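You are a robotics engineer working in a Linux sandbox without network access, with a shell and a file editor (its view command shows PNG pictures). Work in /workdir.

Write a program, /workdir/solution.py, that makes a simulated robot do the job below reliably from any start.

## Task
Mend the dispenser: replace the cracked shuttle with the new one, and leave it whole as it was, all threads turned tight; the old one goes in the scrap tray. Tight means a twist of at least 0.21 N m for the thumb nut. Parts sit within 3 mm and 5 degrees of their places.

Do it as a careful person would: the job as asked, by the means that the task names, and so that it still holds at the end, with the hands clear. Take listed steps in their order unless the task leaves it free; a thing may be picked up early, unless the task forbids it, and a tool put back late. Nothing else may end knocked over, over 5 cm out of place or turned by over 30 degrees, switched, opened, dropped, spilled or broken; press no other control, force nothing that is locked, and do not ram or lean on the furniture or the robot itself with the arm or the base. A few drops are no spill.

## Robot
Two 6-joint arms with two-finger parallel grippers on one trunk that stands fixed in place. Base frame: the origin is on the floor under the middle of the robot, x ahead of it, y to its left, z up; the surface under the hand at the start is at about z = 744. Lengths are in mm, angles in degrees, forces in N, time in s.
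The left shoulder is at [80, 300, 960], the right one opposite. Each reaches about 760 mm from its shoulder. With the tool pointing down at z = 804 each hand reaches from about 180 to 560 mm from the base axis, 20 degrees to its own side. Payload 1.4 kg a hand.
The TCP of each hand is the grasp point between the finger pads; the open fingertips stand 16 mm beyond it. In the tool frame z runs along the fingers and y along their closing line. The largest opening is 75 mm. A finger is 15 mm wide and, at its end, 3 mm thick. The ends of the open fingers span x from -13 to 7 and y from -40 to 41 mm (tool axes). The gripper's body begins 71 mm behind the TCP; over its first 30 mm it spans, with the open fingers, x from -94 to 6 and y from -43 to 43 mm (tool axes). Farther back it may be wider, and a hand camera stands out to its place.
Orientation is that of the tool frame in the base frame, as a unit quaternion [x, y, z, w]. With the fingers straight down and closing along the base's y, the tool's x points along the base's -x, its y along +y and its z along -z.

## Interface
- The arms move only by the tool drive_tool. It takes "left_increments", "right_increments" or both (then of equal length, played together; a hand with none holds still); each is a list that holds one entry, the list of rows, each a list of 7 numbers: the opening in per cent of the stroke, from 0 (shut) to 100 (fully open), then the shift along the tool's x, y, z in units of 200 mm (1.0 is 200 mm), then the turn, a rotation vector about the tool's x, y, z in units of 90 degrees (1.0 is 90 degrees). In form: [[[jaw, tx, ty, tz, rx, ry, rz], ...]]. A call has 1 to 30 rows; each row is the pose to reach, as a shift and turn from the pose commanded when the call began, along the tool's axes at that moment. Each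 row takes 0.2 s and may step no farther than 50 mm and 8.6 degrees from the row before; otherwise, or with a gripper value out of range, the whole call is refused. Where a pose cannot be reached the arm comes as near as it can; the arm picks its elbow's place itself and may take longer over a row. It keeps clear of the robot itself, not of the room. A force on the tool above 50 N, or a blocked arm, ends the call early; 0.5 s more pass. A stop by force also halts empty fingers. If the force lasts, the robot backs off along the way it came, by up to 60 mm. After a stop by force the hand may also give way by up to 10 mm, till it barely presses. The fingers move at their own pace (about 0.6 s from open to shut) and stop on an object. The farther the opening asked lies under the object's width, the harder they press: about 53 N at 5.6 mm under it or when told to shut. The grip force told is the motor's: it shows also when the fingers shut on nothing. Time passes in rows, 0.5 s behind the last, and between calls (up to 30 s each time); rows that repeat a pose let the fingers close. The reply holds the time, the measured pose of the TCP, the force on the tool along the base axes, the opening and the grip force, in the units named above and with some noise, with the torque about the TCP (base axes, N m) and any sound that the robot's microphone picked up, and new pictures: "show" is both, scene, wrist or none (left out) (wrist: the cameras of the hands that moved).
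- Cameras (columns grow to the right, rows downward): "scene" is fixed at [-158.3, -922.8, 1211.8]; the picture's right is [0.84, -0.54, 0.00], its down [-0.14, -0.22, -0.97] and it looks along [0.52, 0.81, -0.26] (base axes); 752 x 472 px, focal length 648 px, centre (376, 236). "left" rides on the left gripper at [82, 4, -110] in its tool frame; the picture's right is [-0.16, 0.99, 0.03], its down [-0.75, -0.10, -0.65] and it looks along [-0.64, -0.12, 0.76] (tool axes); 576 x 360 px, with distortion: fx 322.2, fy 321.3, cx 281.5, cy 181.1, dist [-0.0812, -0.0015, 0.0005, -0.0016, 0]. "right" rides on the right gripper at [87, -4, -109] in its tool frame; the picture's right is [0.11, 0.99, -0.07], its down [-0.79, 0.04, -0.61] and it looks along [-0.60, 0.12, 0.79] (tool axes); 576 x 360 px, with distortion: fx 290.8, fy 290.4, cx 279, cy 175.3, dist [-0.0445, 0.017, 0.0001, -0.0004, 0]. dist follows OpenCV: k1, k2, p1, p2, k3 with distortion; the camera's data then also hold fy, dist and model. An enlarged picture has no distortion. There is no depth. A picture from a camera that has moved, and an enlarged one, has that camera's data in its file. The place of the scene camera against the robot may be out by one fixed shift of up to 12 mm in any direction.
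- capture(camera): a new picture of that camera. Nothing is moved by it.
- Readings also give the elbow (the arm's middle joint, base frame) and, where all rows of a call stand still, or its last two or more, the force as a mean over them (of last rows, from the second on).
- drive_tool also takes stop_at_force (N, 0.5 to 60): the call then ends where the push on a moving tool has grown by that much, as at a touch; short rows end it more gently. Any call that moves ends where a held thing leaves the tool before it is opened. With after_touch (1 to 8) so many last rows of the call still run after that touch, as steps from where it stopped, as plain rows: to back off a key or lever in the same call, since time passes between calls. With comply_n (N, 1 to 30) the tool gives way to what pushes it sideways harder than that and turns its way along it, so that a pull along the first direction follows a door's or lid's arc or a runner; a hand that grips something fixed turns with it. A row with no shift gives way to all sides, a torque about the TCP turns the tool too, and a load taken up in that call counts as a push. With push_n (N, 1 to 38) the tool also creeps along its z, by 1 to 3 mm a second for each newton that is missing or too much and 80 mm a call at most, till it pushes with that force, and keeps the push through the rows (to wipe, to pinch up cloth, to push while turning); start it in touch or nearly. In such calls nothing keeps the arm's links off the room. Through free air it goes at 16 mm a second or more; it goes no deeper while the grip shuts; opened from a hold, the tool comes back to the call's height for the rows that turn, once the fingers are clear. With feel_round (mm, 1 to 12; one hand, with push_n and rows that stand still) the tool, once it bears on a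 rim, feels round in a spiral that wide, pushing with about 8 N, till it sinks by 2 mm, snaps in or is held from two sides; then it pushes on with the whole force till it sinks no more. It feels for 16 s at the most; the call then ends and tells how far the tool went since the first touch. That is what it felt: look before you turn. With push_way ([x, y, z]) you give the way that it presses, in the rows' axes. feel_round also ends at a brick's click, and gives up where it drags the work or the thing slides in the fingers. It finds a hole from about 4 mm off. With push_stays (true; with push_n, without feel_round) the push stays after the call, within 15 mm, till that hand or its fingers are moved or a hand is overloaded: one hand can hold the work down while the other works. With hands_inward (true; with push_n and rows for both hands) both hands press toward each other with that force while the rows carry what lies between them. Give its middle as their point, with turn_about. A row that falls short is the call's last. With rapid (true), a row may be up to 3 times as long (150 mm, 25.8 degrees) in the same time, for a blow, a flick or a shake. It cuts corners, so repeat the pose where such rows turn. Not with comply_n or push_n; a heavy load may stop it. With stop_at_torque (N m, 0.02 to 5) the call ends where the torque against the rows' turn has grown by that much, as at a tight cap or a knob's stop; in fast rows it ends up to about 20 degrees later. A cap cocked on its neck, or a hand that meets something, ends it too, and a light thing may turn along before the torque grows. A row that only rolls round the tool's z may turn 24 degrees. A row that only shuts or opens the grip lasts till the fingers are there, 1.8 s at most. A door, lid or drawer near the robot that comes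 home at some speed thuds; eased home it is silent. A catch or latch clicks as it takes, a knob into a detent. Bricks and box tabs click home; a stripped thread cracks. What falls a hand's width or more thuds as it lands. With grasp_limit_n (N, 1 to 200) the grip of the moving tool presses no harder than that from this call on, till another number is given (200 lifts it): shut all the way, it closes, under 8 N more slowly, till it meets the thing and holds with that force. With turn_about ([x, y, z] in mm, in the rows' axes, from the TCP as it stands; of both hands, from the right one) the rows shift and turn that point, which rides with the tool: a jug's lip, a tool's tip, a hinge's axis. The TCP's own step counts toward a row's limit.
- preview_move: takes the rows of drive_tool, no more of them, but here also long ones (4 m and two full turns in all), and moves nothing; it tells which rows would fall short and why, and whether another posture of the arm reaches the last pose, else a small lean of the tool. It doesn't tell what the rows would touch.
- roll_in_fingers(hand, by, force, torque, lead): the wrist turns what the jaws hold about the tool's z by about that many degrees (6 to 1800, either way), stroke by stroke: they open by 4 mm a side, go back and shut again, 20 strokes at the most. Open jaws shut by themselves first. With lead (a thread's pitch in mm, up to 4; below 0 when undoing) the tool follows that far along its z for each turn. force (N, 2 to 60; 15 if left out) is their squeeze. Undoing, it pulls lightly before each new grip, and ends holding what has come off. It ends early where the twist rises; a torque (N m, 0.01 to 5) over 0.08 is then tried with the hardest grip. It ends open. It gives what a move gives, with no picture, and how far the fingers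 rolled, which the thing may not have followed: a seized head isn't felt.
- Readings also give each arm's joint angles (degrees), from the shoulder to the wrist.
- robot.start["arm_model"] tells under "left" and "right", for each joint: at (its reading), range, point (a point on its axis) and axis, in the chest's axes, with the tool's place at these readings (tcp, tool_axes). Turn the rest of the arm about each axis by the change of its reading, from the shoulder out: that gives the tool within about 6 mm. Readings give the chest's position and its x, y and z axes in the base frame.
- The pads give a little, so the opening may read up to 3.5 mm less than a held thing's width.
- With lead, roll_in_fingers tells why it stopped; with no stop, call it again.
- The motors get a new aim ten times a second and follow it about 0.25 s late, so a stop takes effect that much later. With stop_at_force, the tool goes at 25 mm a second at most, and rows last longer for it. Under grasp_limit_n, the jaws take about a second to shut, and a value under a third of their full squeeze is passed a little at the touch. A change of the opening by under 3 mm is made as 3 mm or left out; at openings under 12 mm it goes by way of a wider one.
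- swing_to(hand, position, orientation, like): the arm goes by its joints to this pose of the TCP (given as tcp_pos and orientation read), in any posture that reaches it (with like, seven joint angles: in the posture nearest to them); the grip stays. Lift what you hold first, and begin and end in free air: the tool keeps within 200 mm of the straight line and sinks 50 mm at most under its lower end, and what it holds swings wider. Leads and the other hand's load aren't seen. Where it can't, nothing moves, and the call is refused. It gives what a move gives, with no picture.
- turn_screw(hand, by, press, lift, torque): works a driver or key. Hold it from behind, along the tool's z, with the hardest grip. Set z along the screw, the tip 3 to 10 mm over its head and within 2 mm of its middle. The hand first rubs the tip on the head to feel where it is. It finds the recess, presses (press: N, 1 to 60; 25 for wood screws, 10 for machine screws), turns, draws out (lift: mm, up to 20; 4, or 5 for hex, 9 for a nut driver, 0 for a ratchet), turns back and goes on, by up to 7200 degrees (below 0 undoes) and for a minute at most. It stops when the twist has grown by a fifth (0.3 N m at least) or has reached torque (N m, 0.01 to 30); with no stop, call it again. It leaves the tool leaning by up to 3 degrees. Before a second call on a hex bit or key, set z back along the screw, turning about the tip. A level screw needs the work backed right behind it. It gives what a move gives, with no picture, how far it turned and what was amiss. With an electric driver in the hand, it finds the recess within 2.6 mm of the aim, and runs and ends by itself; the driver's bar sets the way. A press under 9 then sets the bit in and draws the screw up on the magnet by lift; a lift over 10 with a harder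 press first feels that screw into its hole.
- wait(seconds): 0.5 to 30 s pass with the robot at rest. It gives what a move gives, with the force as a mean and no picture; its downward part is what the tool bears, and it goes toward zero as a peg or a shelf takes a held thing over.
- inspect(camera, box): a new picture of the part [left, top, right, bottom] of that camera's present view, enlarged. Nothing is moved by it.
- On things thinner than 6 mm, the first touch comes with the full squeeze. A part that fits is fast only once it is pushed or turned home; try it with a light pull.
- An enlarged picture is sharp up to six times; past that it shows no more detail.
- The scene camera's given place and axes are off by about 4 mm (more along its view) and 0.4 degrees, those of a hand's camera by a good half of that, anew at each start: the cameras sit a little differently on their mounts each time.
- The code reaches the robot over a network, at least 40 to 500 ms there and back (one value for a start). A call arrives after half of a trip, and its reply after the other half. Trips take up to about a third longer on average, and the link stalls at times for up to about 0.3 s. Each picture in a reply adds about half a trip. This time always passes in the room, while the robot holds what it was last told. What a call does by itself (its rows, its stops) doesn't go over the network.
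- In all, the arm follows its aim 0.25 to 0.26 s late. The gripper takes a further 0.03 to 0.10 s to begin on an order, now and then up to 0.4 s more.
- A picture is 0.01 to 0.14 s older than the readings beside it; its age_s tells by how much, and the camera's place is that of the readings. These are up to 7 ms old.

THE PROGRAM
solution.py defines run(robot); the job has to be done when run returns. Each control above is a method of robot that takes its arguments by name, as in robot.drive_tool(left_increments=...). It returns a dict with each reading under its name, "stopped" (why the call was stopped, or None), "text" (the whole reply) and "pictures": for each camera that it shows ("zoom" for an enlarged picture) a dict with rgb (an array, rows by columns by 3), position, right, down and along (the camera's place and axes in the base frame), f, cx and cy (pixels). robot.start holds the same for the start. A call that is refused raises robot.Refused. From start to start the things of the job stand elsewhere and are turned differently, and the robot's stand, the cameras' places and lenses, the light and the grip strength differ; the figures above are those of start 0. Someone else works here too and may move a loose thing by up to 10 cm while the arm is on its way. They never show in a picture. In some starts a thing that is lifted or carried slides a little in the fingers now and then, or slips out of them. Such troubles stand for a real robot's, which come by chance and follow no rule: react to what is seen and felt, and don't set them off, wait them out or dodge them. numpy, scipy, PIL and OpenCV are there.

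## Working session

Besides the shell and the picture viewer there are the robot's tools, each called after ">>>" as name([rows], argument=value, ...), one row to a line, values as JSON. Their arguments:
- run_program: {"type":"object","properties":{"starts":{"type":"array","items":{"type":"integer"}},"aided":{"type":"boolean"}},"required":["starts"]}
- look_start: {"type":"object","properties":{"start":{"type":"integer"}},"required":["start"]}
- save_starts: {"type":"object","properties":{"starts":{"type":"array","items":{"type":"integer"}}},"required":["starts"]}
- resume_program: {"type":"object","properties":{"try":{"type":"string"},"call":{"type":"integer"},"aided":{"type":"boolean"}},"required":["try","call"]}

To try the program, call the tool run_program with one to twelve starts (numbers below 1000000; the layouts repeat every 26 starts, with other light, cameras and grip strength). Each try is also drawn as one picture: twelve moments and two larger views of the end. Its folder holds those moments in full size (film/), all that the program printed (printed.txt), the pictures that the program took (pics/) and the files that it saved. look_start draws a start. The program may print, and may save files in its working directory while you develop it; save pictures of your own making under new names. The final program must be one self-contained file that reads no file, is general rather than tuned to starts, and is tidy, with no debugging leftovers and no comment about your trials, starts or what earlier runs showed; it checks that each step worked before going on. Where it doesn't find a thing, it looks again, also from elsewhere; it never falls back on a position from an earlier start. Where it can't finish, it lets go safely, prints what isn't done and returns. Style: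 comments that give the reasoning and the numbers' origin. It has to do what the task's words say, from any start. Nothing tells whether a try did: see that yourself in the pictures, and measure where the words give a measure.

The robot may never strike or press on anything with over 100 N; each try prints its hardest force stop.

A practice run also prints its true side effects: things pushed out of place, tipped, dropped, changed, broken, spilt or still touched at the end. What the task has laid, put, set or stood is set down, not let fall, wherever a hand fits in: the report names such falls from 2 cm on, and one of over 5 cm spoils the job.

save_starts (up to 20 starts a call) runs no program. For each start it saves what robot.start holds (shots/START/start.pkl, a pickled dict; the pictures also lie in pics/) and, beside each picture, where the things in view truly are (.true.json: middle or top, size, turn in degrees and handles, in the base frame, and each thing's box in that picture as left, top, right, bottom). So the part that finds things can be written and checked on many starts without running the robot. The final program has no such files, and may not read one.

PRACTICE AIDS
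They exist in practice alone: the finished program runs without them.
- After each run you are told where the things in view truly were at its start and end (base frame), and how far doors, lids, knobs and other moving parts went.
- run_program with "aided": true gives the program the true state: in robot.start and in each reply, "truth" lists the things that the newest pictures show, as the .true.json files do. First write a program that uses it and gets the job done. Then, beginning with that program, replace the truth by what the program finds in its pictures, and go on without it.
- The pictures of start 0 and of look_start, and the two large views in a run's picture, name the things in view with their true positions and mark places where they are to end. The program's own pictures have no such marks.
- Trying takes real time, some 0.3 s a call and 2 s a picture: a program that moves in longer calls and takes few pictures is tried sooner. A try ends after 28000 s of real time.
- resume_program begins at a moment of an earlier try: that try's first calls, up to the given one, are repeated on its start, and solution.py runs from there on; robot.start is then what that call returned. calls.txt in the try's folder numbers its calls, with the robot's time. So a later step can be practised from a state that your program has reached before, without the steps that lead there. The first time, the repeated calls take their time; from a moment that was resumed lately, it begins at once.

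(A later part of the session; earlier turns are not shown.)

View /tmp/v.png

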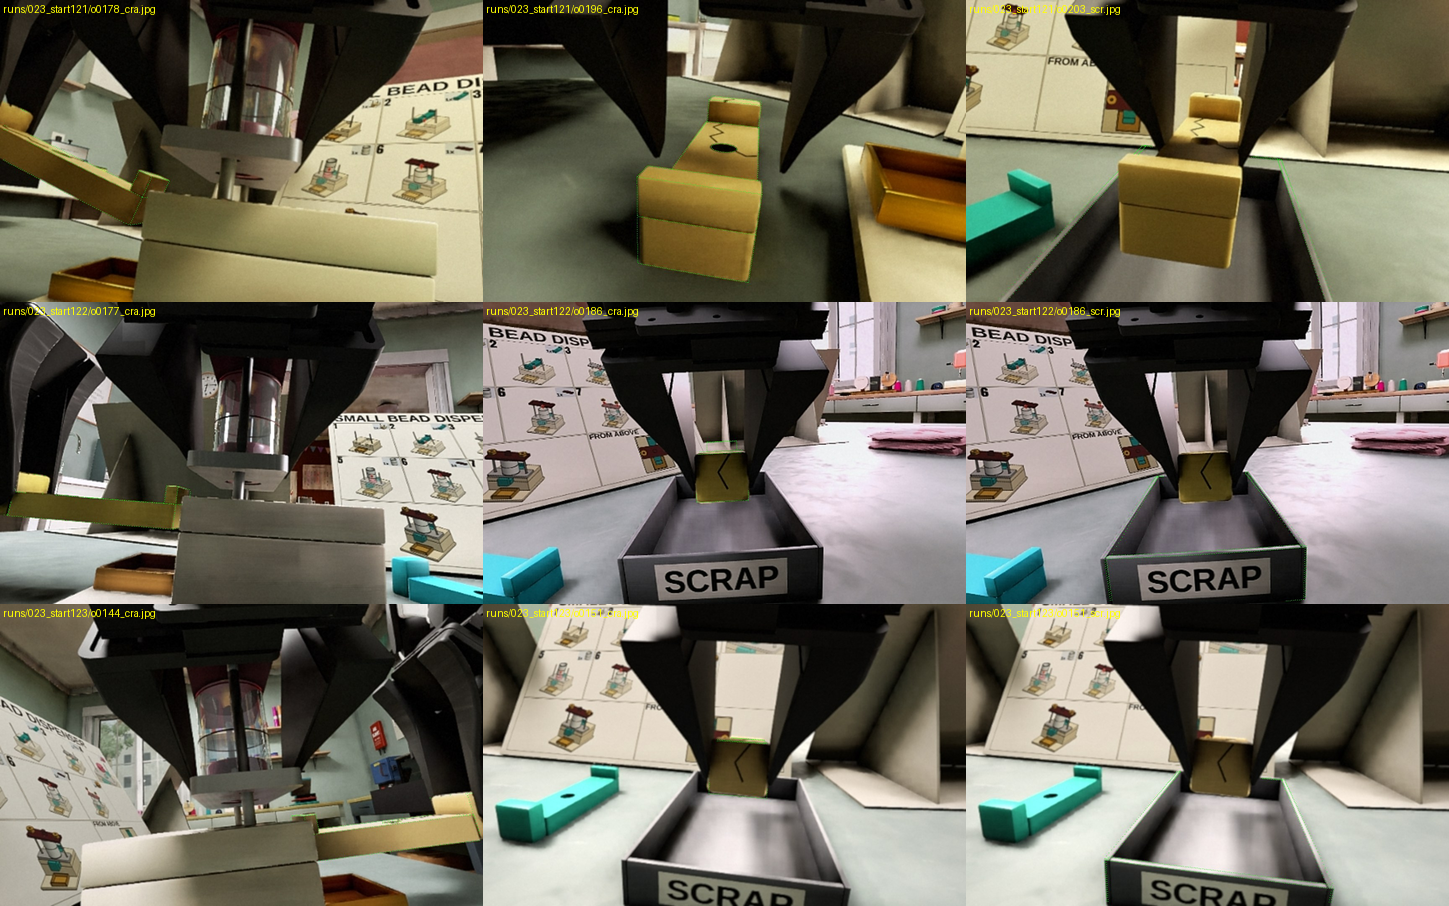

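```bash
cd /workdir && wc -l lib/*.py && cat lib/a_geometry.py lib/b_shapes.py lib/c_vision.py
```

```text
   155 lib/a_geometry.py
   170 lib/b_shapes.py
   219 lib/c_vision.py
   261 lib/d_arm.py
    57 lib/debug.py
   116 lib/e_room.py
   138 lib/f_find.py
   339 lib/g_scene.py
   186 lib/h_handling.py
   258 lib/i_nuts.py
   458 lib/j_job.py
  2357 total
import contextlib
import functools
import itertools
import math

import cv2
import numpy as np
from scipy.ndimage import binary_fill_holes
from scipy.optimize import least_squares
from scipy.spatial.distance import cdist
from scipy.spatial.transform import Rotation


class Trouble(Exception):
    """A step did not work; the text says what was seen or felt."""


# ---------------------------------------------------------------------------
# Poses (4 x 4 matrices, mm and degrees)
# ---------------------------------------------------------------------------

def rot(vector):
    return Rotation.from_rotvec(np.radians(vector)).as_matrix()


def rotvec(R):
    return np.degrees(Rotation.from_matrix(R[:3, :3]).as_rotvec())


def about(axis, angle):
    """Rotation about x (0), y (1) or z (2)."""
    c, s = math.cos(math.radians(angle)), math.sin(math.radians(angle))
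    i, j = (axis + 1) % 3, (axis + 2) % 3
    R = np.eye(3)
    R[i, i], R[i, j], R[j, i], R[j, j] = c, -s, s, c
    return R


def pose(R, p=(0, 0, 0)):
    T = np.eye(4)
    T[:3, :3], T[:3, 3] = R, p
    return T


def shift(x=0., y=0., z=0.):
    return pose(np.eye(3), (x, y, z))


def upright(p, yaw):
    return pose(about(2, yaw), p)


def inv(T):
    return pose(T[:3, :3].T, -T[:3, :3].T @ T[:3, 3])


def apply(T, points):
    return np.asarray(points, float) @ T[:3, :3].T + T[:3, 3]


def nudged(T, step, pivot=None):
    """T shifted by step[:3] and turned by step[3:] about a pivot (its own origin if none)."""
    pivot = T[:3, 3] if pivot is None else pivot
    R = rot(step[3:])
    return pose(R @ T[:3, :3], R @ (T[:3, 3] - pivot) + pivot + step[:3])


def offset(T, goal):
    """The step that nudged() needs to bring T to the goal."""
    return np.r_[goal[:3, 3] - T[:3, 3], rotvec(goal[:3, :3] @ T[:3, :3].T)]


def norm(v):
    return float(np.linalg.norm(v))


def wrap(angle):
    return (angle + 180) % 360 - 180


def bearing(v):
    return math.degrees(math.atan2(v[1], v[0]))


def lean(T):
    """Angle of the z axis from upright."""
    return math.degrees(math.acos(np.clip(T[2, 2], -1, 1)))


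def hand_axes(heading, tilt):
    """Tool axes with a level closing line, the fingers tilted from straight down toward the heading."""
    return about(2, heading) @ about(1, 180 - tilt)


# ---------------------------------------------------------------------------
# Kinematics
# ---------------------------------------------------------------------------

class Linkage:
    """Closed-form kinematics of an arm, with the lengths and ranges of robot.start["arm_model"].

    The six angles are: azimuth, three pitches (each 0 when straight on), wrist yaw, roll.
    """

    def __init__(self, start, side):
        model = start["arm_model"][side]
        point, axis = np.array(model["point"]), np.array(model["axis"])
        wrist = point[5] + axis[5] * ((point[6] - point[5]) @ axis[5])
        self.root = np.r_[point[0, :2], point[1, 2] + start["chest position"][2]]
        self.crank = norm((point[1] - point[0])[:2])
        self.lengths = [norm(point[3] - point[1]), norm(point[4] - point[3]), norm(wrist - point[4])]
        self.hand = np.array(model["tool_axes"]) @ (model["tcp"] - wrist) * [1, 0, 1]
        # The forearm is cranked, so the elbow's and the wrist's readings differ from the plain bends.
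        upper, fore = point[3] - point[1], point[4] - point[3]
        cranked = model["at"][3] - math.degrees(math.acos(upper @ fore / norm(upper) / norm(fore)))
        span = np.array(model["range"])
        turn = np.abs(span[0]).min()
        self.limits = np.array([[-turn, turn], span[1], [0, span[3, 1] - cranked],
                                span[4] + cranked, span[5] - 90, span[6]])

    def frames(self, q):
        """Poses of shoulder, elbow, wrist pitch joint, wrist point and tool."""
        R = about(2, q[0])
        p = self.root + self.crank * R[:, 0]
        chain = []
        for angle, length in zip(q[1:4], self.lengths):
            R = R @ about(1, angle)
            chain.append(pose(R, p))
            p = p + length * R[:, 2]
        chain.append(pose(R, p))
        R = R @ about(0, q[4]) @ about(2, q[5])
        return chain + [pose(R, p + R @ self.hand)]

    def tool(self, q):
        return self.frames(q)[-1]

    def angles(self, T):
        """Joint angles for a tool pose. Beyond reach the elbow's comes out below zero."""
        upper, fore, link = self.lengths
        w = T[:3, 3] - T[:3, :3] @ self.hand - self.root
        azimuth = bearing(w)
        R = about(2, -azimuth) @ T[:3, :3]
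        pitch = math.atan2(R[0, 2], R[2, 2]) % (2 * math.pi)
        out = math.hypot(w[0], w[1]) - self.crank - link * math.sin(pitch)
        up = w[2] - link * math.cos(pitch)
        c = (out ** 2 + up ** 2 - upper ** 2 - fore ** 2) / (2 * upper * fore)
        elbow = math.acos(max(c, -1)) if c < 1 else -math.sqrt(2 * (c - 1))
        shoulder = math.atan2(out, up) - math.atan2(fore * math.sin(elbow), upper + fore * math.cos(elbow))
        return np.r_[azimuth, np.degrees([shoulder, elbow, pitch - shoulder - elbow,
                                          math.asin(np.clip(-R[1, 2], -1, 1)), math.atan2(R[1, 0], R[1, 1])])]

    def slack(self, q):
        """Degrees left to the nearest end. A nearly straight elbow counts as near an end."""
        room = np.minimum(q - self.limits[:, 0], self.limits[:, 1] - q)
        return min(room.min(), (q[2] - 12) / 2)
# ---------------------------------------------------------------------------
# Shapes
# ---------------------------------------------------------------------------

def disc(radius, x=0., y=0.):
    a = np.linspace(0, 2 * np.pi, 32, endpoint=False)
    return np.c_[x + radius * np.cos(a), y + radius * np.sin(a)]


def rect(x0, x1, y0, y1, corner=0.):
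    middles = [(x1 - corner, y1 - corner), (x0 + corner, y1 - corner),
               (x0 + corner, y0 + corner), (x1 - corner, y0 + corner)]
    if not corner:
        return np.array(middles, float)
    arcs = [np.radians(90 * k + np.linspace(0, 90, 4)) for k in range(4)]
    return np.vstack([m + corner * np.c_[np.cos(a), np.sin(a)] for m, a in zip(middles, arcs)])


class Prism:
    """An upright convex prism. A hole shows only its mouth and hides nothing."""

    def __init__(self, outline, low, high, hole=False, seam=True):
        self.low, self.high, self.hole, self.seam = low, high, hole, seam
        ahead = np.roll(outline, -1, 0)
        side = ahead - outline
        self.normal = np.c_[side[:, 1], -side[:, 0]] / np.linalg.norm(side, axis=1)[:, None]
        self.reach = (self.normal * outline).sum(1)
        self.sharp = (self.normal * np.roll(self.normal, 1, 0)).sum(1) < 0.6
        one = np.ones(len(outline))
        self.planes = np.vstack([np.c_[self.normal, 0 * one], [0, 0, -1], [0, 0, 1]])
        self.levels = np.r_[self.reach, -low, high]
        # Edges in the order: lower rim, upper rim, uprights.
        self.starts = np.vstack([np.c_[outline, low * one], np.c_[outline, high * one], np.c_[outline, low * one]])
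        self.ends = np.vstack([np.c_[ahead, low * one], np.c_[ahead, high * one], np.c_[outline, high * one]])
        self.middle = self.starts[:2 * len(one)].mean(0)
        self.radius = np.linalg.norm(self.starts - self.middle, axis=1).max()

    def shown(self, eye):
        """Which edges are creases or outlines as seen from the eye."""
        front = (self.normal @ eye[:2] > self.reach) & (not self.hole)
        return np.r_[(front & self.seam) | (eye[2] < self.low), front | (eye[2] > self.high),
                     (front != np.roll(front, 1)) | (front & self.sharp)]

    def hides(self, eye, rays, grow):
        """Which of the lines from the eye to eye + ray pass through the prism."""
        to = self.middle - eye
        near = to @ to - (rays @ to) ** 2 / (rays * rays).sum(1) < (self.radius + 2 * abs(grow)) ** 2
        if near.any():
            rate = rays[near] @ self.planes.T
            t = (self.levels + grow - self.planes @ eye) / np.where(rate == 0, 1e-9, rate)
            enter, leave = np.where(rate < 0, t, 0).max(1), np.where(rate >= 0, t, 1).min(1)
            near[near] = np.maximum(enter, 0) < np.minimum(leave, 1)
        return near


class Body:
    """A rigid thing made of prisms, at some multiple of their size."""

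    def __init__(self, prisms, size=1.):
        self.prisms, self.size = prisms, size
        self.starts = np.vstack([p.starts for p in prisms]) * size
        self.spans = np.vstack([p.ends for p in prisms]) * size - self.starts

    def edges(self, eye, step):
        """Points and directions along the edges that face the eye, a visual angle `step` apart."""
        on = np.concatenate([p.shown(eye / self.size) for p in self.prisms])
        starts, spans = self.starts[on], self.spans[on]
        to = starts + spans / 2 - eye
        angle = np.linalg.norm(np.cross(spans, to), axis=1) / (to * to).sum(1)
        total = np.r_[0, np.cumsum(angle)]
        at = np.arange(step / 2, total[-1], step)
        i = np.searchsorted(total, at, "right") - 1
        return (starts[i] + ((at - total[i]) / angle[i])[:, None] * spans[i],
                spans[i] / np.linalg.norm(spans[i], axis=1)[:, None])

    def hides(self, eye, points, grow):
        eye, hidden = eye / self.size, np.zeros(len(points), bool)
        rays = points / self.size - eye
        for prism in self.prisms:
            if not prism.hole:
                hidden |= prism.hides(eye, rays, grow)
        return hidden

    def blocks(self):
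        """The corners of each solid prism."""
        return [p.starts[:2 * len(p.reach)] * self.size for p in self.prisms if not p.hole]

    def dots(self):
        """Points on the edges, about 12 mm apart."""
        points = np.vstack([self.starts + t * self.spans for t in np.linspace(0, 1, 9)])
        return points[np.unique(np.round(points / 12), axis=0, return_index=True)[1]]


class Parts:
    """The dispenser's parts. The figures are the product's proportions, measured in enlarged pictures
    and stated for a plate length of 126 mm; `size` is this specimen's multiple of that.

    Dispenser frame: origin on the table under the hopper, x along the plates, y away from the bead cup.
    A nut's origin is the middle of its underside, a shuttle's the point of its underside that
    belongs under the hopper.
    """

    def __init__(self, size):
        self.size = size
        rods = [Prism(disc(2.9, x), 66.5, 163.6) for x in (-50, 50)]
        plate = rect(-63, 63, -26, 26, 5.4)
        self.base = Body([Prism(rect(-66.7, 66.7, -86.8, 75.6), 3.5, 9.8),
                          Prism(rect(-29.7, 29.7, -78.4, -26), 9.8, 21.7),
                          Prism(rect(-27.4, 27.4, -76, -27), 9.8, 21.7, hole=True),
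                          Prism(rect(-62.8, 62.8, -25.9, 72), 9.8, 49.6),
                          Prism(rect(-62.8, -16.9, -25.9, 72), 49.6, 66.5, seam=False),
                          Prism(rect(16.9, 62.8, -25.9, 72), 49.6, 66.5, seam=False)] + rods, size)
        self.guide = Body([Prism(plate, 66.6, 74.6)], size)
        self.top = Body([Prism(plate, 144.9, 152.6), Prism(disc(8.8), 152.6, 170.1),
                         Prism(disc(24.5), 74.6, 144.9)], size)
        self.nut = Body([Prism(disc(8), 0, 4), Prism(disc(12.5), 4, 15),
                         Prism(disc(3.6), 0, 15, hole=True)], size)
        self.shuttle = Body([Prism(rect(-16, 16, -46, 66), 0, 15.8),
                             Prism(rect(-15.6, 15.6, -59.5, -46.2), 0.3, 29.4),
                             Prism(rect(-15.9, 15.9, 58.2, 66), 15.8, 27.5, seam=False),
                             Prism(disc(6), 0, 15.8, hole=True)], size)


# Landmarks in the same frames and at the same size.
ROD_X, ROD_TOP, NUT_SEAT, GUIDE_SEAT = 50., 164., 152.6, 66.6
CHANNEL_FLOOR, MOUTH = 50., -26.
NOSE, NOSE_HEIGHT, KNOB = 66., 19., -52.8
NUT_WIDTH, SHUTTLE_WIDTH, KNOB_WIDTH, PLATE_WIDTH = 25., 32., 13.3, 52.
TRAY_RIM, TRAY_FLOOR = 30., 4.


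def tray_body(half_width, half_length, height):
    """Four walls, 3 mm thick."""
    w, n = half_width, half_length
    walls = [rect(x - 1.5, x + 1.5, -n, n) for x in (-w, w)] + [rect(-w, w, y - 1.5, y + 1.5) for y in (-n, n)]
    return Body([Prism(wall, 0, height) for wall in walls] + [Prism(rect(-w, w, -n, n), 0, 1.)])


class Thing:
    """A body, and where it is believed to be: on a carrier (a thing or a hand), on the table, or unknown."""

    def __init__(self, name, carrier=None, local=None, colour=None):
        self.name, self.carrier, self.local, self.colour = name, carrier, local, colour
        self.body, self.width, self.last_seen = None, None, None

    def known(self):
        return self.local is not None and (not isinstance(self.carrier, Thing) or self.carrier.known())

    def where(self):
        return self.local if self.carrier is None else self.carrier.where() @ self.local

    def put(self, T, carrier=None):
        self.carrier, self.local = carrier, T if carrier is None else inv(carrier.where()) @ T

    @contextlib.contextmanager
    def supposed(self, T):
        """For planning: believe for a while that the thing is at T."""
        believed = self.carrier, self.local
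        self.put(T)
        try:
            yield
        finally:
            self.carrier, self.local = believed

    def lose(self):
        self.last_seen, self.carrier, self.local = self.where(), None, None

    def placed(self):
        return self.body, self.where()
# ---------------------------------------------------------------------------
# Pictures, and fitting shapes to their edges
# ---------------------------------------------------------------------------

class View:
    """A picture with its lens. `camera` is its pose, `clear` marks the pixels that no hand covers."""

    def __init__(self, picture):
        self.rgb = np.asarray(picture["rgb"], np.uint8)
        u, _, vt = np.linalg.svd(np.array([picture["right"], picture["down"], picture["along"]], float).T)
        self.camera = pose(u @ vt, picture["position"])
        self.focal = np.array([picture["f"], picture.get("fy", picture["f"])], float)
        self.centre = np.array([picture["cx"], picture["cy"]], float) - 0.5  # to pixel indices
        self.lens = np.array(picture.get("dist", np.zeros(5)), float)
        self.height, self.width = self.rgb.shape[:2]
        self.clear = np.ones((self.height, self.width), np.uint8)
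        # The square root lets edges in shadow count about as much as lit ones.
        self.tone = 16 * np.sqrt(cv2.GaussianBlur(self.rgb.astype(np.float32), (0, 0), 0.6) + 10)

    def project(self, points):
        p = apply(inv(self.camera), points)
        x, y = (p[..., k] / np.maximum(p[..., 2], 1.) for k in (0, 1))
        k1, k2, p1, p2, k3 = self.lens
        r = np.minimum(x * x + y * y, 2.)  # the lens formula folds back outside the picture
        g = 1 + r * (k1 + r * (k2 + r * k3))
        xy = np.clip(x * y, -1, 1)
        return np.stack([x * g + 2 * p1 * xy + p2 * (r + 2 * np.minimum(x * x, 2)),
                         y * g + 2 * p2 * xy + p1 * (r + 2 * np.minimum(y * y, 2))], -1) * self.focal + self.centre

    def rays(self, pixels):
        K = np.array([[self.focal[0], 0, self.centre[0]], [0, self.focal[1], self.centre[1]], [0, 0, 1]])
        xy = cv2.undistortPoints(np.array(pixels, float).reshape(-1, 1, 2), K, self.lens).reshape(-1, 2)
        rays = np.c_[xy, np.ones(len(xy))] @ self.camera[:3, :3].T
        return rays / np.linalg.norm(rays, axis=1)[:, None]

    def on_level(self, pixels, z):
        """Where the pixels' rays meet a level plane (very far off if they don't)."""
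        rays, eye = self.rays(pixels), self.camera[:3, 3]
        return eye + rays * ((z - eye[2]) / np.minimum(rays[:, 2], -1e-3))[:, None]

    def paint(self, mask, corners, value):
        """Fill the outline of a convex block into a mask."""
        corners = corners[apply(inv(self.camera), corners)[:, 2] > 5]
        if len(corners) > 2:
            cv2.fillConvexPoly(mask, cv2.convexHull(np.round(self.project(corners)).astype(np.int32)), value)

    def sees(self, pixels):
        inside = (pixels > 3).all(-1) & (pixels < [self.width - 4, self.height - 4]).all(-1)
        at = np.round(pixels[inside]).astype(int)
        inside[inside] = self.clear[at[:, 1], at[:, 0]] > 0
        return inside

    def across(self, points, directions):
        """Pixels of edge points, and the unit normals of the edges there."""
        pixels = self.project(points)
        along = self.project(points + 0.2 * directions) - pixels
        along /= np.maximum(np.linalg.norm(along, axis=1), 1e-9)[:, None]
        return pixels, np.c_[-along[:, 1], along[:, 0]]

    def profiles(self, pixels, normals, reach):
        """The colours across edge points, every half pixel, averaged a little along the edges."""
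        steps = np.arange(-reach - 1, reach + 1.01, 0.5)
        line = pixels[:, None] + steps[:, None] * normals[:, None]
        along = (normals[:, ::-1] * [1, -1])[:, None]
        return steps, sum(cv2.remap(self.tone, (line + a * along).astype(np.float32), None, cv2.INTER_CUBIC,
                                    borderMode=cv2.BORDER_REPLICATE) for a in (-1.5, 0, 1.5)) / 3

    def edges_near(self, pixels, normals, reach):
        """Distance and strength of the four strongest edges within reach of each point."""
        steps, colours = self.profiles(pixels, normals, reach)
        change = colours[:, 2:] - colours[:, :-2]
        grey = change.mean(2, keepdims=True)
        return peaks(steps[1:-1], np.sqrt(grey[..., 0] ** 2 + 1.5 * ((change - grey) ** 2).sum(2)), 4)

    def edges(self):
        return edge_field(self.tone) * self.clear[..., None]

    def cover(self, bodies, margin):
        """The pixels that placed bodies, [(body, pose)], cover, and a margin around them."""
        mask = np.zeros_like(self.clear)
        for body, T in bodies:
            for block in body.blocks():
                self.paint(mask, apply(T, block), 1)
        return cv2.dilate(mask, np.ones((2 * margin + 1,) * 2)) > 0

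    def coloured(self, colour):
        hue, spread, strength = colour
        smooth = cv2.GaussianBlur(self.rgb.astype(np.float32) / 255, (0, 0), 1.)
        h, s, v = cv2.split(cv2.cvtColor(smooth, cv2.COLOR_RGB2HSV))
        return (np.abs(wrap(h - hue)) < spread) & (s > strength) & (v > 0.13) & (self.clear > 0)


def edge_field(tone):
    """For each pixel, (cos, sin) of twice the gradient's angle, fading to 0 where there is no edge."""
    smooth = cv2.GaussianBlur(tone, (0, 0), 1.)
    gx, gy = cv2.Sobel(smooth, -1, 1, 0) / 8, cv2.Sobel(smooth, -1, 0, 1) / 8
    xx, xy, yy = (gx * gx).sum(2), (gx * gy).sum(2), (gy * gy).sum(2)
    # Dividing by the strongest gradient nearby keeps the ridges narrow.
    scale = 1 / (cv2.dilate(xx + yy, np.ones((5, 5))) + 12)
    return cv2.GaussianBlur(np.dstack([(xx - yy) * scale, 2 * xy * scale]), (0, 0), 1.3)


def peaks(steps, strength, count):
    """The highest peaks in each row, placed between the samples by a parabola. Under 2 is grain."""
    a, b, c = strength[:, :-2], strength[:, 1:-1], strength[:, 2:]
    height = np.where((b > a) & (b >= c) & (b > 2), b, 0)
    place = steps[1:-1] + np.clip(0.25 * (a - c) / np.minimum(a - 2 * b + c, -1e-6), -0.5, 0.5)
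    best = np.argsort(-height, 1)[:, :count]
    return np.take_along_axis(place, best, 1), np.take_along_axis(height, best, 1)


def doubled(normals):
    return np.c_[normals[:, 0] ** 2 - normals[:, 1] ** 2, 2 * normals[:, 0] * normals[:, 1]]


def outline(view, bodies, others=(), gap=3.):
    """Points, pixels and normals of the edges of placed bodies, [(body, pose)], that a view should show."""
    eye = view.camera[:3, 3]
    found = [(T, *body.edges(apply(inv(T), eye), gap / view.focal[0])) for body, T in bodies]
    points = np.vstack([apply(T, p) for T, p, _ in found])
    pixels, normals = view.across(points, np.vstack([d @ T[:3, :3].T for T, _, d in found]))
    keep = view.sees(pixels)
    # A body is shrunk a hair so as not to hide its own edges.
    for group, grow in ((bodies, -0.15), (others, -0.15)):
        for body, T in group:
            keep[keep] = ~body.hides(apply(inv(T), eye), apply(inv(T), points[keep]), grow)
    return points[keep], pixels[keep], normals[keep]


def slide(view, bodies, others, reach):
    """Slide an outline over the picture; returns the shift in space at which it matches best, and how well."""
    points, pixels, normals = outline(view, bodies, others, 4.)
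    if len(pixels) < 10:
        return np.eye(4), 0.
    field = np.pad(view.edges, ((reach, reach), (reach, reach), (0, 0)))
    side = 2 * reach + 1
    match = sum(field[v:v + side, u:u + side] @ d
                for (u, v), d in zip(np.round(pixels).astype(int), doubled(normals).astype(np.float32)))
    row, column = np.unravel_index(match.argmax(), match.shape)
    depth = np.median(apply(inv(view.camera), points)[:, 2])
    way = view.camera[:3, :2] @ (np.array([column - reach, row - reach]) / view.focal) * depth
    return shift(*way), match.max() / (len(pixels) + 20)


def edge_terms(view, bodies, others, reach):
    """The outline's points, the pixels by which a mm of shift moves each across its edge, and the edges near them."""
    points, pixels, normals = outline(view, bodies, others)
    if not len(points):
        return points, points, np.zeros((0, 4)), np.zeros((0, 4))
    rate = np.stack([((view.project(points + 0.1 * e) - pixels) * normals).sum(1) for e in np.eye(3)], 1) * 10
    return points, rate, *view.edges_near(pixels, normals, reach)


def evidence(views, bodies, others):
    """How many more of an outline's points lie on edges than the four in ten that would by chance.

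    Unlike the share, this doesn't favour a pose that merely hides the edges which don't fit.
    """
    terms = (edge_terms(view, bodies, others, 1.5) for view in views)
    return sum((((np.abs(place) < 1) & (height > 3)).any(1) - 0.4).sum() for *_, place, height in terms)


def toward_edges(terms, reach, stiffness, moved):
    """One step of a fit, and the share of points that then have an edge within a pixel.

    terms: for each view (the points' rates by the unknowns, the edges' distances, their strengths).
    stiffness draws the unknowns back from where they have moved.
    """
    J, place, height = map(np.vstack, zip(*terms))
    step = np.zeros(len(moved))
    if len(J) < 12:
        return step, 0.
    # Each point is drawn to all edges near it, less and less widely, so that stray edges lose their pull.
    for width in np.maximum(0.5 * reach * 0.85 ** np.arange(6), 0.5):
        miss = place - (J @ step)[:, None]
        pull = np.minimum(height, 15) * np.exp(-0.5 * (miss / width) ** 2)
        total = pull.sum(1) + 1e-9
        # Neighbouring points err alike, so about six of them count as one measurement.
        weight = total / (total + 3) / (6 * width ** 2)
        step += np.linalg.solve(J.T @ (J * weight[:, None]) + stiffness,
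                                J.T @ (weight * (pull * miss).sum(1) / total) - stiffness @ (moved + step))
    return step, float(((np.abs(place - (J @ step)[:, None]) < 1) & (height > 3)).any(1).mean())


def fit(views, bodies, T, doubt, others=(), pivot=None, reaches=(8, 5, 3, 2, 1.5), guess=None):
    """Move the frame T, which carries bodies [(body, pose in T)], until their edges lie on the pictures'.

    doubt: how far T may be off (three shifts, and three turns about the pivot, in its own axes).
    Returns the new T and the share of edge points that found an edge within a pixel.
    """
    pivot = T[:3, 3] if pivot is None else pivot
    start, T, share = T, T if guess is None else guess, 0.
    moved = np.r_[apply(T @ inv(start), pivot) - pivot, offset(start, T)[3:]]
    axes = np.kron(np.eye(2), start[:3, :3])
    for reach in reaches:
        terms = [(np.c_[rate, np.radians(np.cross(points - pivot - moved[:3], rate))], *edges) for points, rate, *edges
                 in (edge_terms(view, [(b, T @ P) for b, P in bodies], others, reach) for view in views)]
        step, share = toward_edges(terms, reach, axes / np.square(doubt) @ axes.T, moved)
        moved += step
        T = nudged(start, moved, pivot)
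    return T, share


def search(views, bodies, T, doubt, others=(), pivot=None, reach=30, scale=1., guess=None):
    """fit() from several first guesses, since parallel edges can trap a single one.

    reach: how many pixels the outline may be off in the first view; scale: its enlargement.
    """
    def attempt(first, reaches=(7 * scale, 4 * scale, 2.5 * scale)):
        return fit(views, bodies, T, doubt, others, pivot, reaches, first)

    guess = T if guess is None else guess
    moved = slide(views[0], [(b, guess @ P) for b, P in bodies], others, reach)[0] @ guess
    best = max(attempt(guess), attempt(moved), key=lambda found: found[1])
    # The distance is what a picture tells least well.
    away = 0.02 * (apply(best[0], bodies[0][0].starts.mean(0)) - views[0].camera[:3, 3])
    best = max([best] + [attempt(shift(*sign * away) @ best[0]) for sign in (-1, 1)], key=lambda found: found[1])
    return attempt(best[0], (4 * scale, 2.5 * scale, 2, 1.5))
```

```bash
cd /workdir && cat lib/d_arm.py lib/e_room.py
```

```text
# ---------------------------------------------------------------------------
# An arm with its hand and camera
# ---------------------------------------------------------------------------

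STROKE = 75.
# A finger's outline as its own camera sees it (tool axes, y counted from the pad): up the outer
# edge, over the tip and down the pad's far edge.
FINGER = np.array([[6, 19.85, -42], [5.95, 7.45, -12.4], [5.85, 2.6, 15], [5, 0.15, 15.15],
                   [-5, 0, 14.8], [-17.15, 0, 1.3], [-34.6, 1.2, -17.9], [-53, 2.2, -39.9]])
# The same finger as convex blocks, each between two cross-sections (z, far x, thickness).
FINGER_SECTIONS = [(15.5, -5, 2.7), (-12.4, -30, 7.5), (-40, -54, 20), (-54, -97, 25), (-72, -97, 27)]
# A finger as balls (x, y from the pad, z, radius); likewise the gripper's body, its motor and the camera's stalk.
FINGER_BALLS = np.array([(x, r, z, r) for z, r, xs in [
    (14, 1.5, (4.5, -3.5)), (8, 2, (4, -9)), (1, 2.5, (3.5, -5, -14.5)), (-12, 3.7, (2, -12, -26)),
    (-26, 6.5, (-1, -18, -35)), (-42, 10, (-4, -25, -46)), (-60, 12, (-6, -30, -52, -72))] for x in xs]
    + [(-91, 18, -58, 7)])
BODY_BALLS = np.array([(x, y, -86, 16) for x in (-9, -44, -79) for y in (-40, -13, 13, 40)]
                      + [(-44, 0, -125, 30), (-44, 0, -160, 32)] + [(x, 0, -128, 12) for x in (10, 35, 60)], float)
CAMERA_BALL = np.array([0., 0., -12., 18.])  # in the camera's own axes
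# The corner of the fingertip that is lowest when the hand is tilted.
TIP = np.array([6., 0., 15.5])
PADS = np.array([0., 0., 8.])  # where they bear on what the fingertips hold
# Degrees that a joint yields for each N mm, from its lag against the torque reading (80 and 10 N m/rad).
SOFTNESS = np.degrees(1 / np.array([80e3, 80e3, 80e3, 10e3, 10e3, 10e3]))
# Friction holds a joint up to half a degree off its command. A tremor of twice that frees it.
TREMOR = np.array([0.9, 1., -1.4, 1., 1., 1.])
UP = np.array([0., 0., 1.])


def hand_at(point, heading, tilt):
    """The tool pose that has the fingertip's lowest corner at a point."""
    R = hand_axes(heading, tilt)
    return pose(R, np.asarray(point, float) - R @ TIP)


class Arm:
    """Moves a hand to true poses: the readings are corrected by joint offsets and by the last look."""

    def __init__(self, link, side):
        self.link, self.side = link, side
        self.linkage = Linkage(link.start, side)
        self.offsets = np.zeros(6)    # true joint angles less read ones
        self.residue = np.zeros(6)    # what the last look showed beyond that
        self.trim = np.zeros(6)       # what is added to the joints' command against sag
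        self.commanded = self.reading()
        self.opening = STROKE
        self.way_out = None           # the shift that brings the hand out from among things
        self.given_mount = inv(self.reading()) @ View(link.start["pictures"][side]).camera
        self.mount = self.given_mount

    def reading(self):
        state = self.link.state
        return pose(Rotation.from_quat(state[self.side + "_orientation"]).as_matrix(), state[self.side + "_tcp_pos"])

    def width(self):
        return self.link.state[self.side + "_gripper_width"]

    def angles(self):
        return self.linkage.angles(self.reading())

    def pose_at(self, q):
        return nudged(self.linkage.tool(q + self.offsets), self.residue)

    def angles_for(self, T):
        return self.linkage.angles(nudged(T, -self.residue)) - self.offsets

    def where(self):
        """The true pose of the tool."""
        return self.pose_at(self.angles())

    def correct(self, true_pose):
        self.residue = offset(self.linkage.tool(self.angles() + self.offsets), true_pose)

    def slack(self, T):
        return self.linkage.slack(self.angles_for(T))

    def hand_blocks(self):
        """Convex blocks, in tool axes, that cover the fingers and the gripper's body."""
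        half = self.width() / 2
        blocks = [np.array([[x, side * (half + y), z] for z, far, thick in pair for x in (6, far) for y in (0, thick)])
                  for side in (-1, 1) for pair in zip(FINGER_SECTIONS, FINGER_SECTIONS[1:])]
        wide = max(half + 27, 45)
        return blocks + [np.array(list(itertools.product((8, -94), (-wide, wide), (-68, -100))))]

    def balls(self, q, opening):
        """Middles and radii of balls that cover the arm in a posture, the fingers' first."""
        shoulder, elbow, wrist, hub, tool = self.linkage.frames(q + self.offsets)
        finger = FINGER_BALLS + [0, opening / 2, 0, 0]
        camera = np.r_[apply(self.mount, CAMERA_BALL[:3]), CAMERA_BALL[3]]
        hand = np.vstack([finger, finger * [1, -1, 1, 1], BODY_BALLS, camera])
        steps = np.linspace(0.2, 1, 6)[:, None]
        links = np.vstack([a[:3, 3] + steps * (b - a)[:3, 3] for a, b in ((shoulder, elbow), (elbow, wrist))]
                          + [apply(hub, [[0, 0, 0], [-62, 0, 0]])])[2:]
        return np.vstack([apply(tool, hand[:, :3]), links]) + self.residue[:3], np.r_[hand[:, 3], [34] * len(links)]

    def play(self, postures, openings=None, **options):
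        """Run through postures, one a row. Returns whether a stop that was asked for ended them."""
        openings = [self.opening] * len(postures) if openings is None else openings
        for first in range(0, len(postures), 30):
            poses = [self.linkage.tool(np.clip(q, *(self.linkage.limits + [1, -1]).T)) for q in postures[first:][:30]]
            steps = [inv(self.commanded) @ T for T in poses]
            rows = [np.r_[100 * opening / STROKE, step[:3, 3] / 200, rotvec(step) / 90].tolist()
                    for step, opening in zip(steps, openings[first:])]
            reply = self.link.call("drive_tool", **{self.side + "_increments": [rows]}, **(options or {"rapid": True}))
            self.commanded, self.opening = poses[-1], openings[first + len(rows) - 1]
            if reply["stopped"] or "short by" in reply["text"]:
                self.relax()
                if options:
                    return True
                raise Trouble(f"the {self.side} arm stopped: {reply['stopped'] or 'it fell short'}")
        return False

    def relax(self):
        """Command the pose that is read. The arm stops pressing, and its command is known exactly again."""
        self.commanded = self.reading()
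        with contextlib.suppress(Trouble):
            self.link.call("swing_to", hand=self.side, position=self.commanded[:3, 3].tolist(),
                           orientation=Rotation.from_matrix(self.commanded[:3, :3]).as_quat().tolist(),
                           like=list(self.link.state[self.side + "_joint angles"]))

    def levers(self, T, point):
        """How far a point that rides with the tool at T moves for a radian of each joint."""
        q, local = self.angles_for(T), apply(inv(T), point)
        return np.array([apply(self.pose_at(q + 0.01 * e), local) - point for e in np.eye(6)]) / math.radians(0.01)

    def pressing(self, T, force=None, point=None):
        """The command under which the soft joints come to rest at T while the tool presses with a force.

        Merely commanding a pose beyond would press sideways too, since the wrist yields much more one way.
        """
        q = self.angles_for(T)
        if self.linkage.slack(q) < -3:
            raise Trouble(f"the {self.side} arm can't reach {T[:3, 3].round()}")
        if force is None:
            return q + self.trim
        return q + self.trim + SOFTNESS * (self.levers(T, T[:3, 3] if point is None else point) @ force)

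    def line(self, q, step):
        """Postures along the tool's straight line from the present command, one for each row."""
        way = offset(self.commanded, self.linkage.tool(q))
        count = max(1, math.ceil(max(norm(way[:3]) / step, norm(way[3:]) / 10)))
        return [self.linkage.angles(nudged(self.commanded, way * k / count)) for k in range(1, count + 1)]

    def move(self, goal, step=15.):
        self.play(self.line(self.pressing(goal), step))

    def glide(self, goal, step=8., force=None, point=None, tremor=0.9):
        """Move with a tremor that fades at the end. Returns the shift that is still missing."""
        postures = self.line(self.pressing(goal, force, point), step)
        fading = np.arange(tremor, 0.35 * min(tremor, 1), -0.15 * min(tremor, 1))[1:]
        sizes = np.r_[[tremor] * len(postures), fading, 0]
        postures += postures[-1:] * (len(fading) + 1)
        self.play([q + TREMOR * size * (-1) ** (len(sizes) - k) for k, (q, size) in enumerate(zip(postures, sizes))])
        log('  glide miss', offset(self.where(), goal))  #DBG
        return (goal - self.where())[:3, 3]

    def settle(self, goal, tolerance=1.5):
        """Glide to a pose in free air, and trim the command until the readings show it reached."""
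        for tremor in (0.9, 0.9, 1.15, 1.3):
            if norm(self.glide(goal, 10., tremor=tremor)) < tolerance:
                return
            self.trim = np.clip(self.trim + 0.65 * (self.angles_for(goal) - self.angles()), -1.5, 1.5)
        if norm((goal - self.where())[:3, 3]) > 3 * tolerance:
            raise Trouble(f"the {self.side} hand does not get to its aim")

    def grip(self, opening):
        self.opening = opening
        self.play([self.linkage.angles(self.commanded)])

    def release(self, opening):
        """Stop pressing first, or the hand would jump as the fingers open."""
        with contextlib.suppress(Trouble):
            self.play([self.angles()] * 2, [self.opening, opening])
        if self.width() < opening - 5:
            self.grip(opening)

    def leave(self):
        if self.way_out is not None:
            way, self.way_out = self.way_out, None
            self.move(shift(*way) @ self.where())

    def holds(self, width):
        """Whether the fingers are shut on something this wide. The pads give by up to 3.5 mm."""
        return self.opening == 0 and width - 6 < self.width() < width + 2.5

    def twist(self, point):
        """Torque on the tool about the upright through a point (N m, anticlockwise from above)."""
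        force, torque = (self.link.state[self.side + key] for key in ("_ft_force", "_ft_torque"))
        return torque[2] + np.cross(self.where()[:3, 3] - point, force)[2] / 1000

    def picture(self, around=None, span=None):
        """A picture of the hand's camera; enlarged to a height of `span` mm around a point if given."""
        camera = self.where() @ self.mount
        if around is None:
            view = View(self.link.call("capture", camera=self.side)["pictures"][self.side])
        else:
            whole = View(self.link.start["pictures"][self.side])
            whole.camera = camera
            size = np.array([whole.width, whole.height])
            part = np.clip(span * whole.focal[1] / norm(around - camera[:3, 3]) / whole.height, 1 / 6, 0.95)
            corner = np.clip(whole.project(around) - size * part / 2, 0, size * (1 - part))
            box = [int(v) for v in np.r_[corner, corner + size * part]]
            view = View(self.link.call("inspect", camera=self.side, box=box)["pictures"]["zoom"])
        view.camera = camera
        for block in self.hand_blocks():
            view.paint(view.clear, apply(self.where(), block), 0)
        view.clear = cv2.erode(view.clear, np.ones((5, 5)))
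        return view

    def learn_mount(self, shots):
        """Find where the camera truly sits on the hand, from the outline of the black fingers.

        shots: [(view, opening)]. The camera's given place is good to about 2 mm, its axes to 0.2 degrees.
        """
        counts = (18, 12, 3, 4, 8, 10, 10)
        edge = np.repeat(np.arange(7), counts)
        spans = np.diff(FINGER, axis=0)[edge]
        points = FINGER[edge] + np.concatenate([(np.arange(n) + 0.5) / n for n in counts])[:, None] * spans
        spans /= np.linalg.norm(spans, axis=1)[:, None]
        mirror, error, share = np.array([1, -1, 1]), np.zeros(3), 0.
        for reach in (16, 12, 9, 6, 4, 3, 2, 2):
            rates, misses = [], []
            for view, opening in shots:
                placed, view.camera = view.camera, shift(*error) @ self.given_mount
                both = points + [0, opening / 2, 0]
                both = np.vstack([both, both * mirror])
                pixels, normals = view.across(both, np.vstack([spans, -spans * mirror]))
                steps, colours = view.profiles(pixels, normals, reach)
                grey = (colours.mean(2) / 16) ** 2
                # The finger's edge is the steepest rise out of the dark, going outward.
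                rise = grey[:, 2:] - grey[:, :-2]
                place, height = peaks(steps[1:-1], rise * (cv2.erode(grey, np.ones((1, 9)))[:, 1:-1] < 85), 1)
                found = (height[:, 0] > 6) & (pixels > 3).all(1) & (pixels < [view.width - 4, view.height - 4]).all(1)
                rates.append(np.stack([((view.project(both - 0.1 * e) - pixels) * normals).sum(1)
                                       for e in np.eye(3)], 1)[found] * 10)
                misses.append(place[found, 0])
                view.camera = placed
            J, miss = np.vstack(rates), np.concatenate(misses)
            weight = 3 / reach ** 2 / (1 + (miss / (0.3 * reach)) ** 2) ** 2
            error += np.linalg.solve(J.T @ (J * weight[:, None]) + np.eye(3) / 4, J.T @ (weight * miss) - error / 4)
            share = (np.abs(miss) < 0.7).sum() / (2 * len(points) * len(shots))
        log('mount', self.side, error, share)  #DBG
        self.mount = shift(*error) @ self.given_mount
        return share > 0.5


class Link:
    """The robot's controls, with the newest readings kept at hand."""

    def __init__(self, robot):
        self.robot, self.start, self.state = robot, robot.start, robot.start

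    def call(self, control, **arguments):
        try:
            reply = getattr(self.robot, control)(**arguments)
        except self.robot.Refused as refusal:
            raise Trouble(f"{control} was refused: {refusal}") from refusal
        record(control, arguments, reply)  #DBG
        if "left_tcp_pos" in reply:
            self.state = reply
        return reply
# ---------------------------------------------------------------------------
# Keeping clear of things
# ---------------------------------------------------------------------------

# The robot's beam, with the mast and the two shoulders on it, as the scene camera shows them.
STAND = Body([Prism(rect(-140, 160, -440, 440), 795, 860), Prism(disc(40, -40), 860, 1600)]
             + [Prism(disc(52, 80, y), 860, 1020) for y in (-300, 300)])


class Room:
    """What an arm has to keep clear of: the things, the table, the stand, and the other arm's balls if given."""

    def __init__(self, arm, other, things, table):
        self.arm, self.other, self.table = arm, other, table
        self.load = np.vstack([np.zeros((0, 3))] + [apply(t.local, t.body.dots) for t in things if t.carrier is arm])
        placed = [(STAND, np.eye(4))] + [t.placed() for t in things if t.carrier is not arm]
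        blocks = [(inv(T), block) for body, T in placed for block in body.blocks()]
        self.into = np.array([T for T, _ in blocks])
        low, high = (np.array([end(block, 0) for _, block in blocks]) for end in (np.min, np.max))
        # A round block is a line with a radius, any other is a box.
        self.radius = np.array([(len(block) == 64) * np.ptp(block[:, 0]) / 2 for _, block in blocks])[:, None]
        self.middle, self.half = (high + low) / 2, (high - low) / 2 - self.radius * [1, 1, 0]

    def gaps(self, points, blocks=None):
        """Each point's distance from the nearest block, or from the nearest of the first so many."""
        local = points @ self.into[:, :3, :3].transpose(0, 2, 1) + (self.into[:, :3, 3] - self.middle)[:, None]
        out = np.abs(local) - self.half[:, None]
        flat = np.linalg.norm(np.maximum(out[..., :2], 0), axis=2) + np.minimum(out[..., :2].max(2), 0) - self.radius
        inside = np.minimum(np.maximum(flat, out[..., 2]), 0)
        return (np.hypot(np.maximum(flat, 0), np.maximum(out[..., 2], 0)) + inside)[:blocks].min(0)

    def clearances(self, q, opening, working=False):
        """The smallest gap around the arm and its load, and what the robot's own guard leaves to spare.

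        At work, fingers and load may come close to things.
        """
        points, radii = self.arm.balls(q, opening)
        if len(self.load):
            points = np.vstack([apply(self.arm.pose_at(q), self.load), points])
            radii = np.r_[np.zeros(len(self.load)), radii]
        gaps, heights = self.gaps(points) - radii, points[:, 2] - radii - self.table
        if working:
            near = len(self.load) + 2 * len(FINGER_BALLS)
            gaps[:near] *= 2
            heights[:near] += 50
        if self.other:
            gaps = np.minimum(gaps, (cdist(points, self.other[0]) - self.other[1]).min(1) - radii)
        # The robot won't let a camera come near its beam, and it judges that by the readings alone.
        read = apply(self.arm.linkage.tool(q) @ self.arm.mount, [CAMERA_BALL[:3]])
        return np.array([min(gaps.min(), heights.min()), 2 * (self.gaps(read, 1)[0] - CAMERA_BALL[3] - 8)])

    def merit(self, poses, opening):
        """How well the arm can work at all these poses: 1 or more with ease, 0 or less not at all."""
        merit = 1.5
        for q in map(self.arm.angles_for, poses):
            merit = min(merit, self.arm.linkage.slack(q) / 10)
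            if merit <= 0:
                break
            merit = min(merit, self.clearances(q, opening, True).min() / 20)
        return merit

    def path(self, goal, opening):
        """Postures, one a row, by which the joints get from their present command to the goal's."""
        linkage = self.arm.linkage
        ends = [linkage.angles(self.arm.commanded), self.arm.pressing(goal)]

        def between(stops, step, turn):
            postures = []
            for a, b in zip(stops, stops[1:]):
                poses = [linkage.tool(a + (b - a) * t) for t in np.linspace(0, 1, 5)]
                ways = np.array([offset(S, T) for S, T in zip(poses, poses[1:])]) / np.repeat([step, turn], 3)
                count = max(1, math.ceil(4 * np.linalg.norm(ways.reshape(-1, 3), axis=1).max()))
                postures += [a + (b - a) * k / count for k in range(1, count + 1)]
            return postures

        def detour(q, up, back):
            T = linkage.tool(q)
            aside = linkage.angles(shift(*(up * UP - back * about(2, q[0])[:, 0])) @ T)
            return np.clip(aside, linkage.limits[:, 0] + [8, 8, 25, 8, 8, 8], linkage.limits[:, 1] - 8)

        def routes():
            yield ends
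            sizes = itertools.product((0, 40, 90, 160), (0, 40, 90, 160), (15, 70))
            for first, second, back in sorted(sizes, key=sum):
                yield [ends[0], detour(ends[0], first, back), detour(ends[1], second, back), ends[1]]
            dice = np.random.default_rng(0)
            for _ in range(120):
                vias = [detour(q + dice.normal(0, [8, 4, 4, 15, 15, 15]), *dice.uniform(0, [160, 80])) for q in ends]
                yield [ends[0]] + vias + [ends[1]]

        def safety(q):
            """1 with all the room that is wanted, 0 or less with too little.

            The joints trail their command by up to some 15 mm, hence 25 mm; less will do only near a tight end.
            """
            far = cdist(tools, [linkage.tool(q)[:3, 3]])
            wanted, least = np.minimum((at_ends + far / 4).min(0), 25), np.minimum((at_ends + far / 10).min(0), 6) - 1
            return ((self.clearances(q, opening) - least) / (wanted - least)).min()

        tools = [linkage.tool(q)[:3, 3] for q in ends]
        at_ends = np.array([self.clearances(q, opening) - 2 for q in ends])
        best, best_safety = None, 0.
        for stops in routes():
            worst = 1.
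            for q in between(stops, 15., 6.):
                worst = min(worst, safety(q))
                if worst <= best_safety:
                    break
            else:
                best, best_safety = stops, worst
            if worst == 1:
                break
        if best is None:
            raise Trouble(f"the {self.arm.side} arm has no free way")
        log('path', len(best), best_safety, at_ends.ravel())  #DBG
        return between(best, 30., 12.)
```

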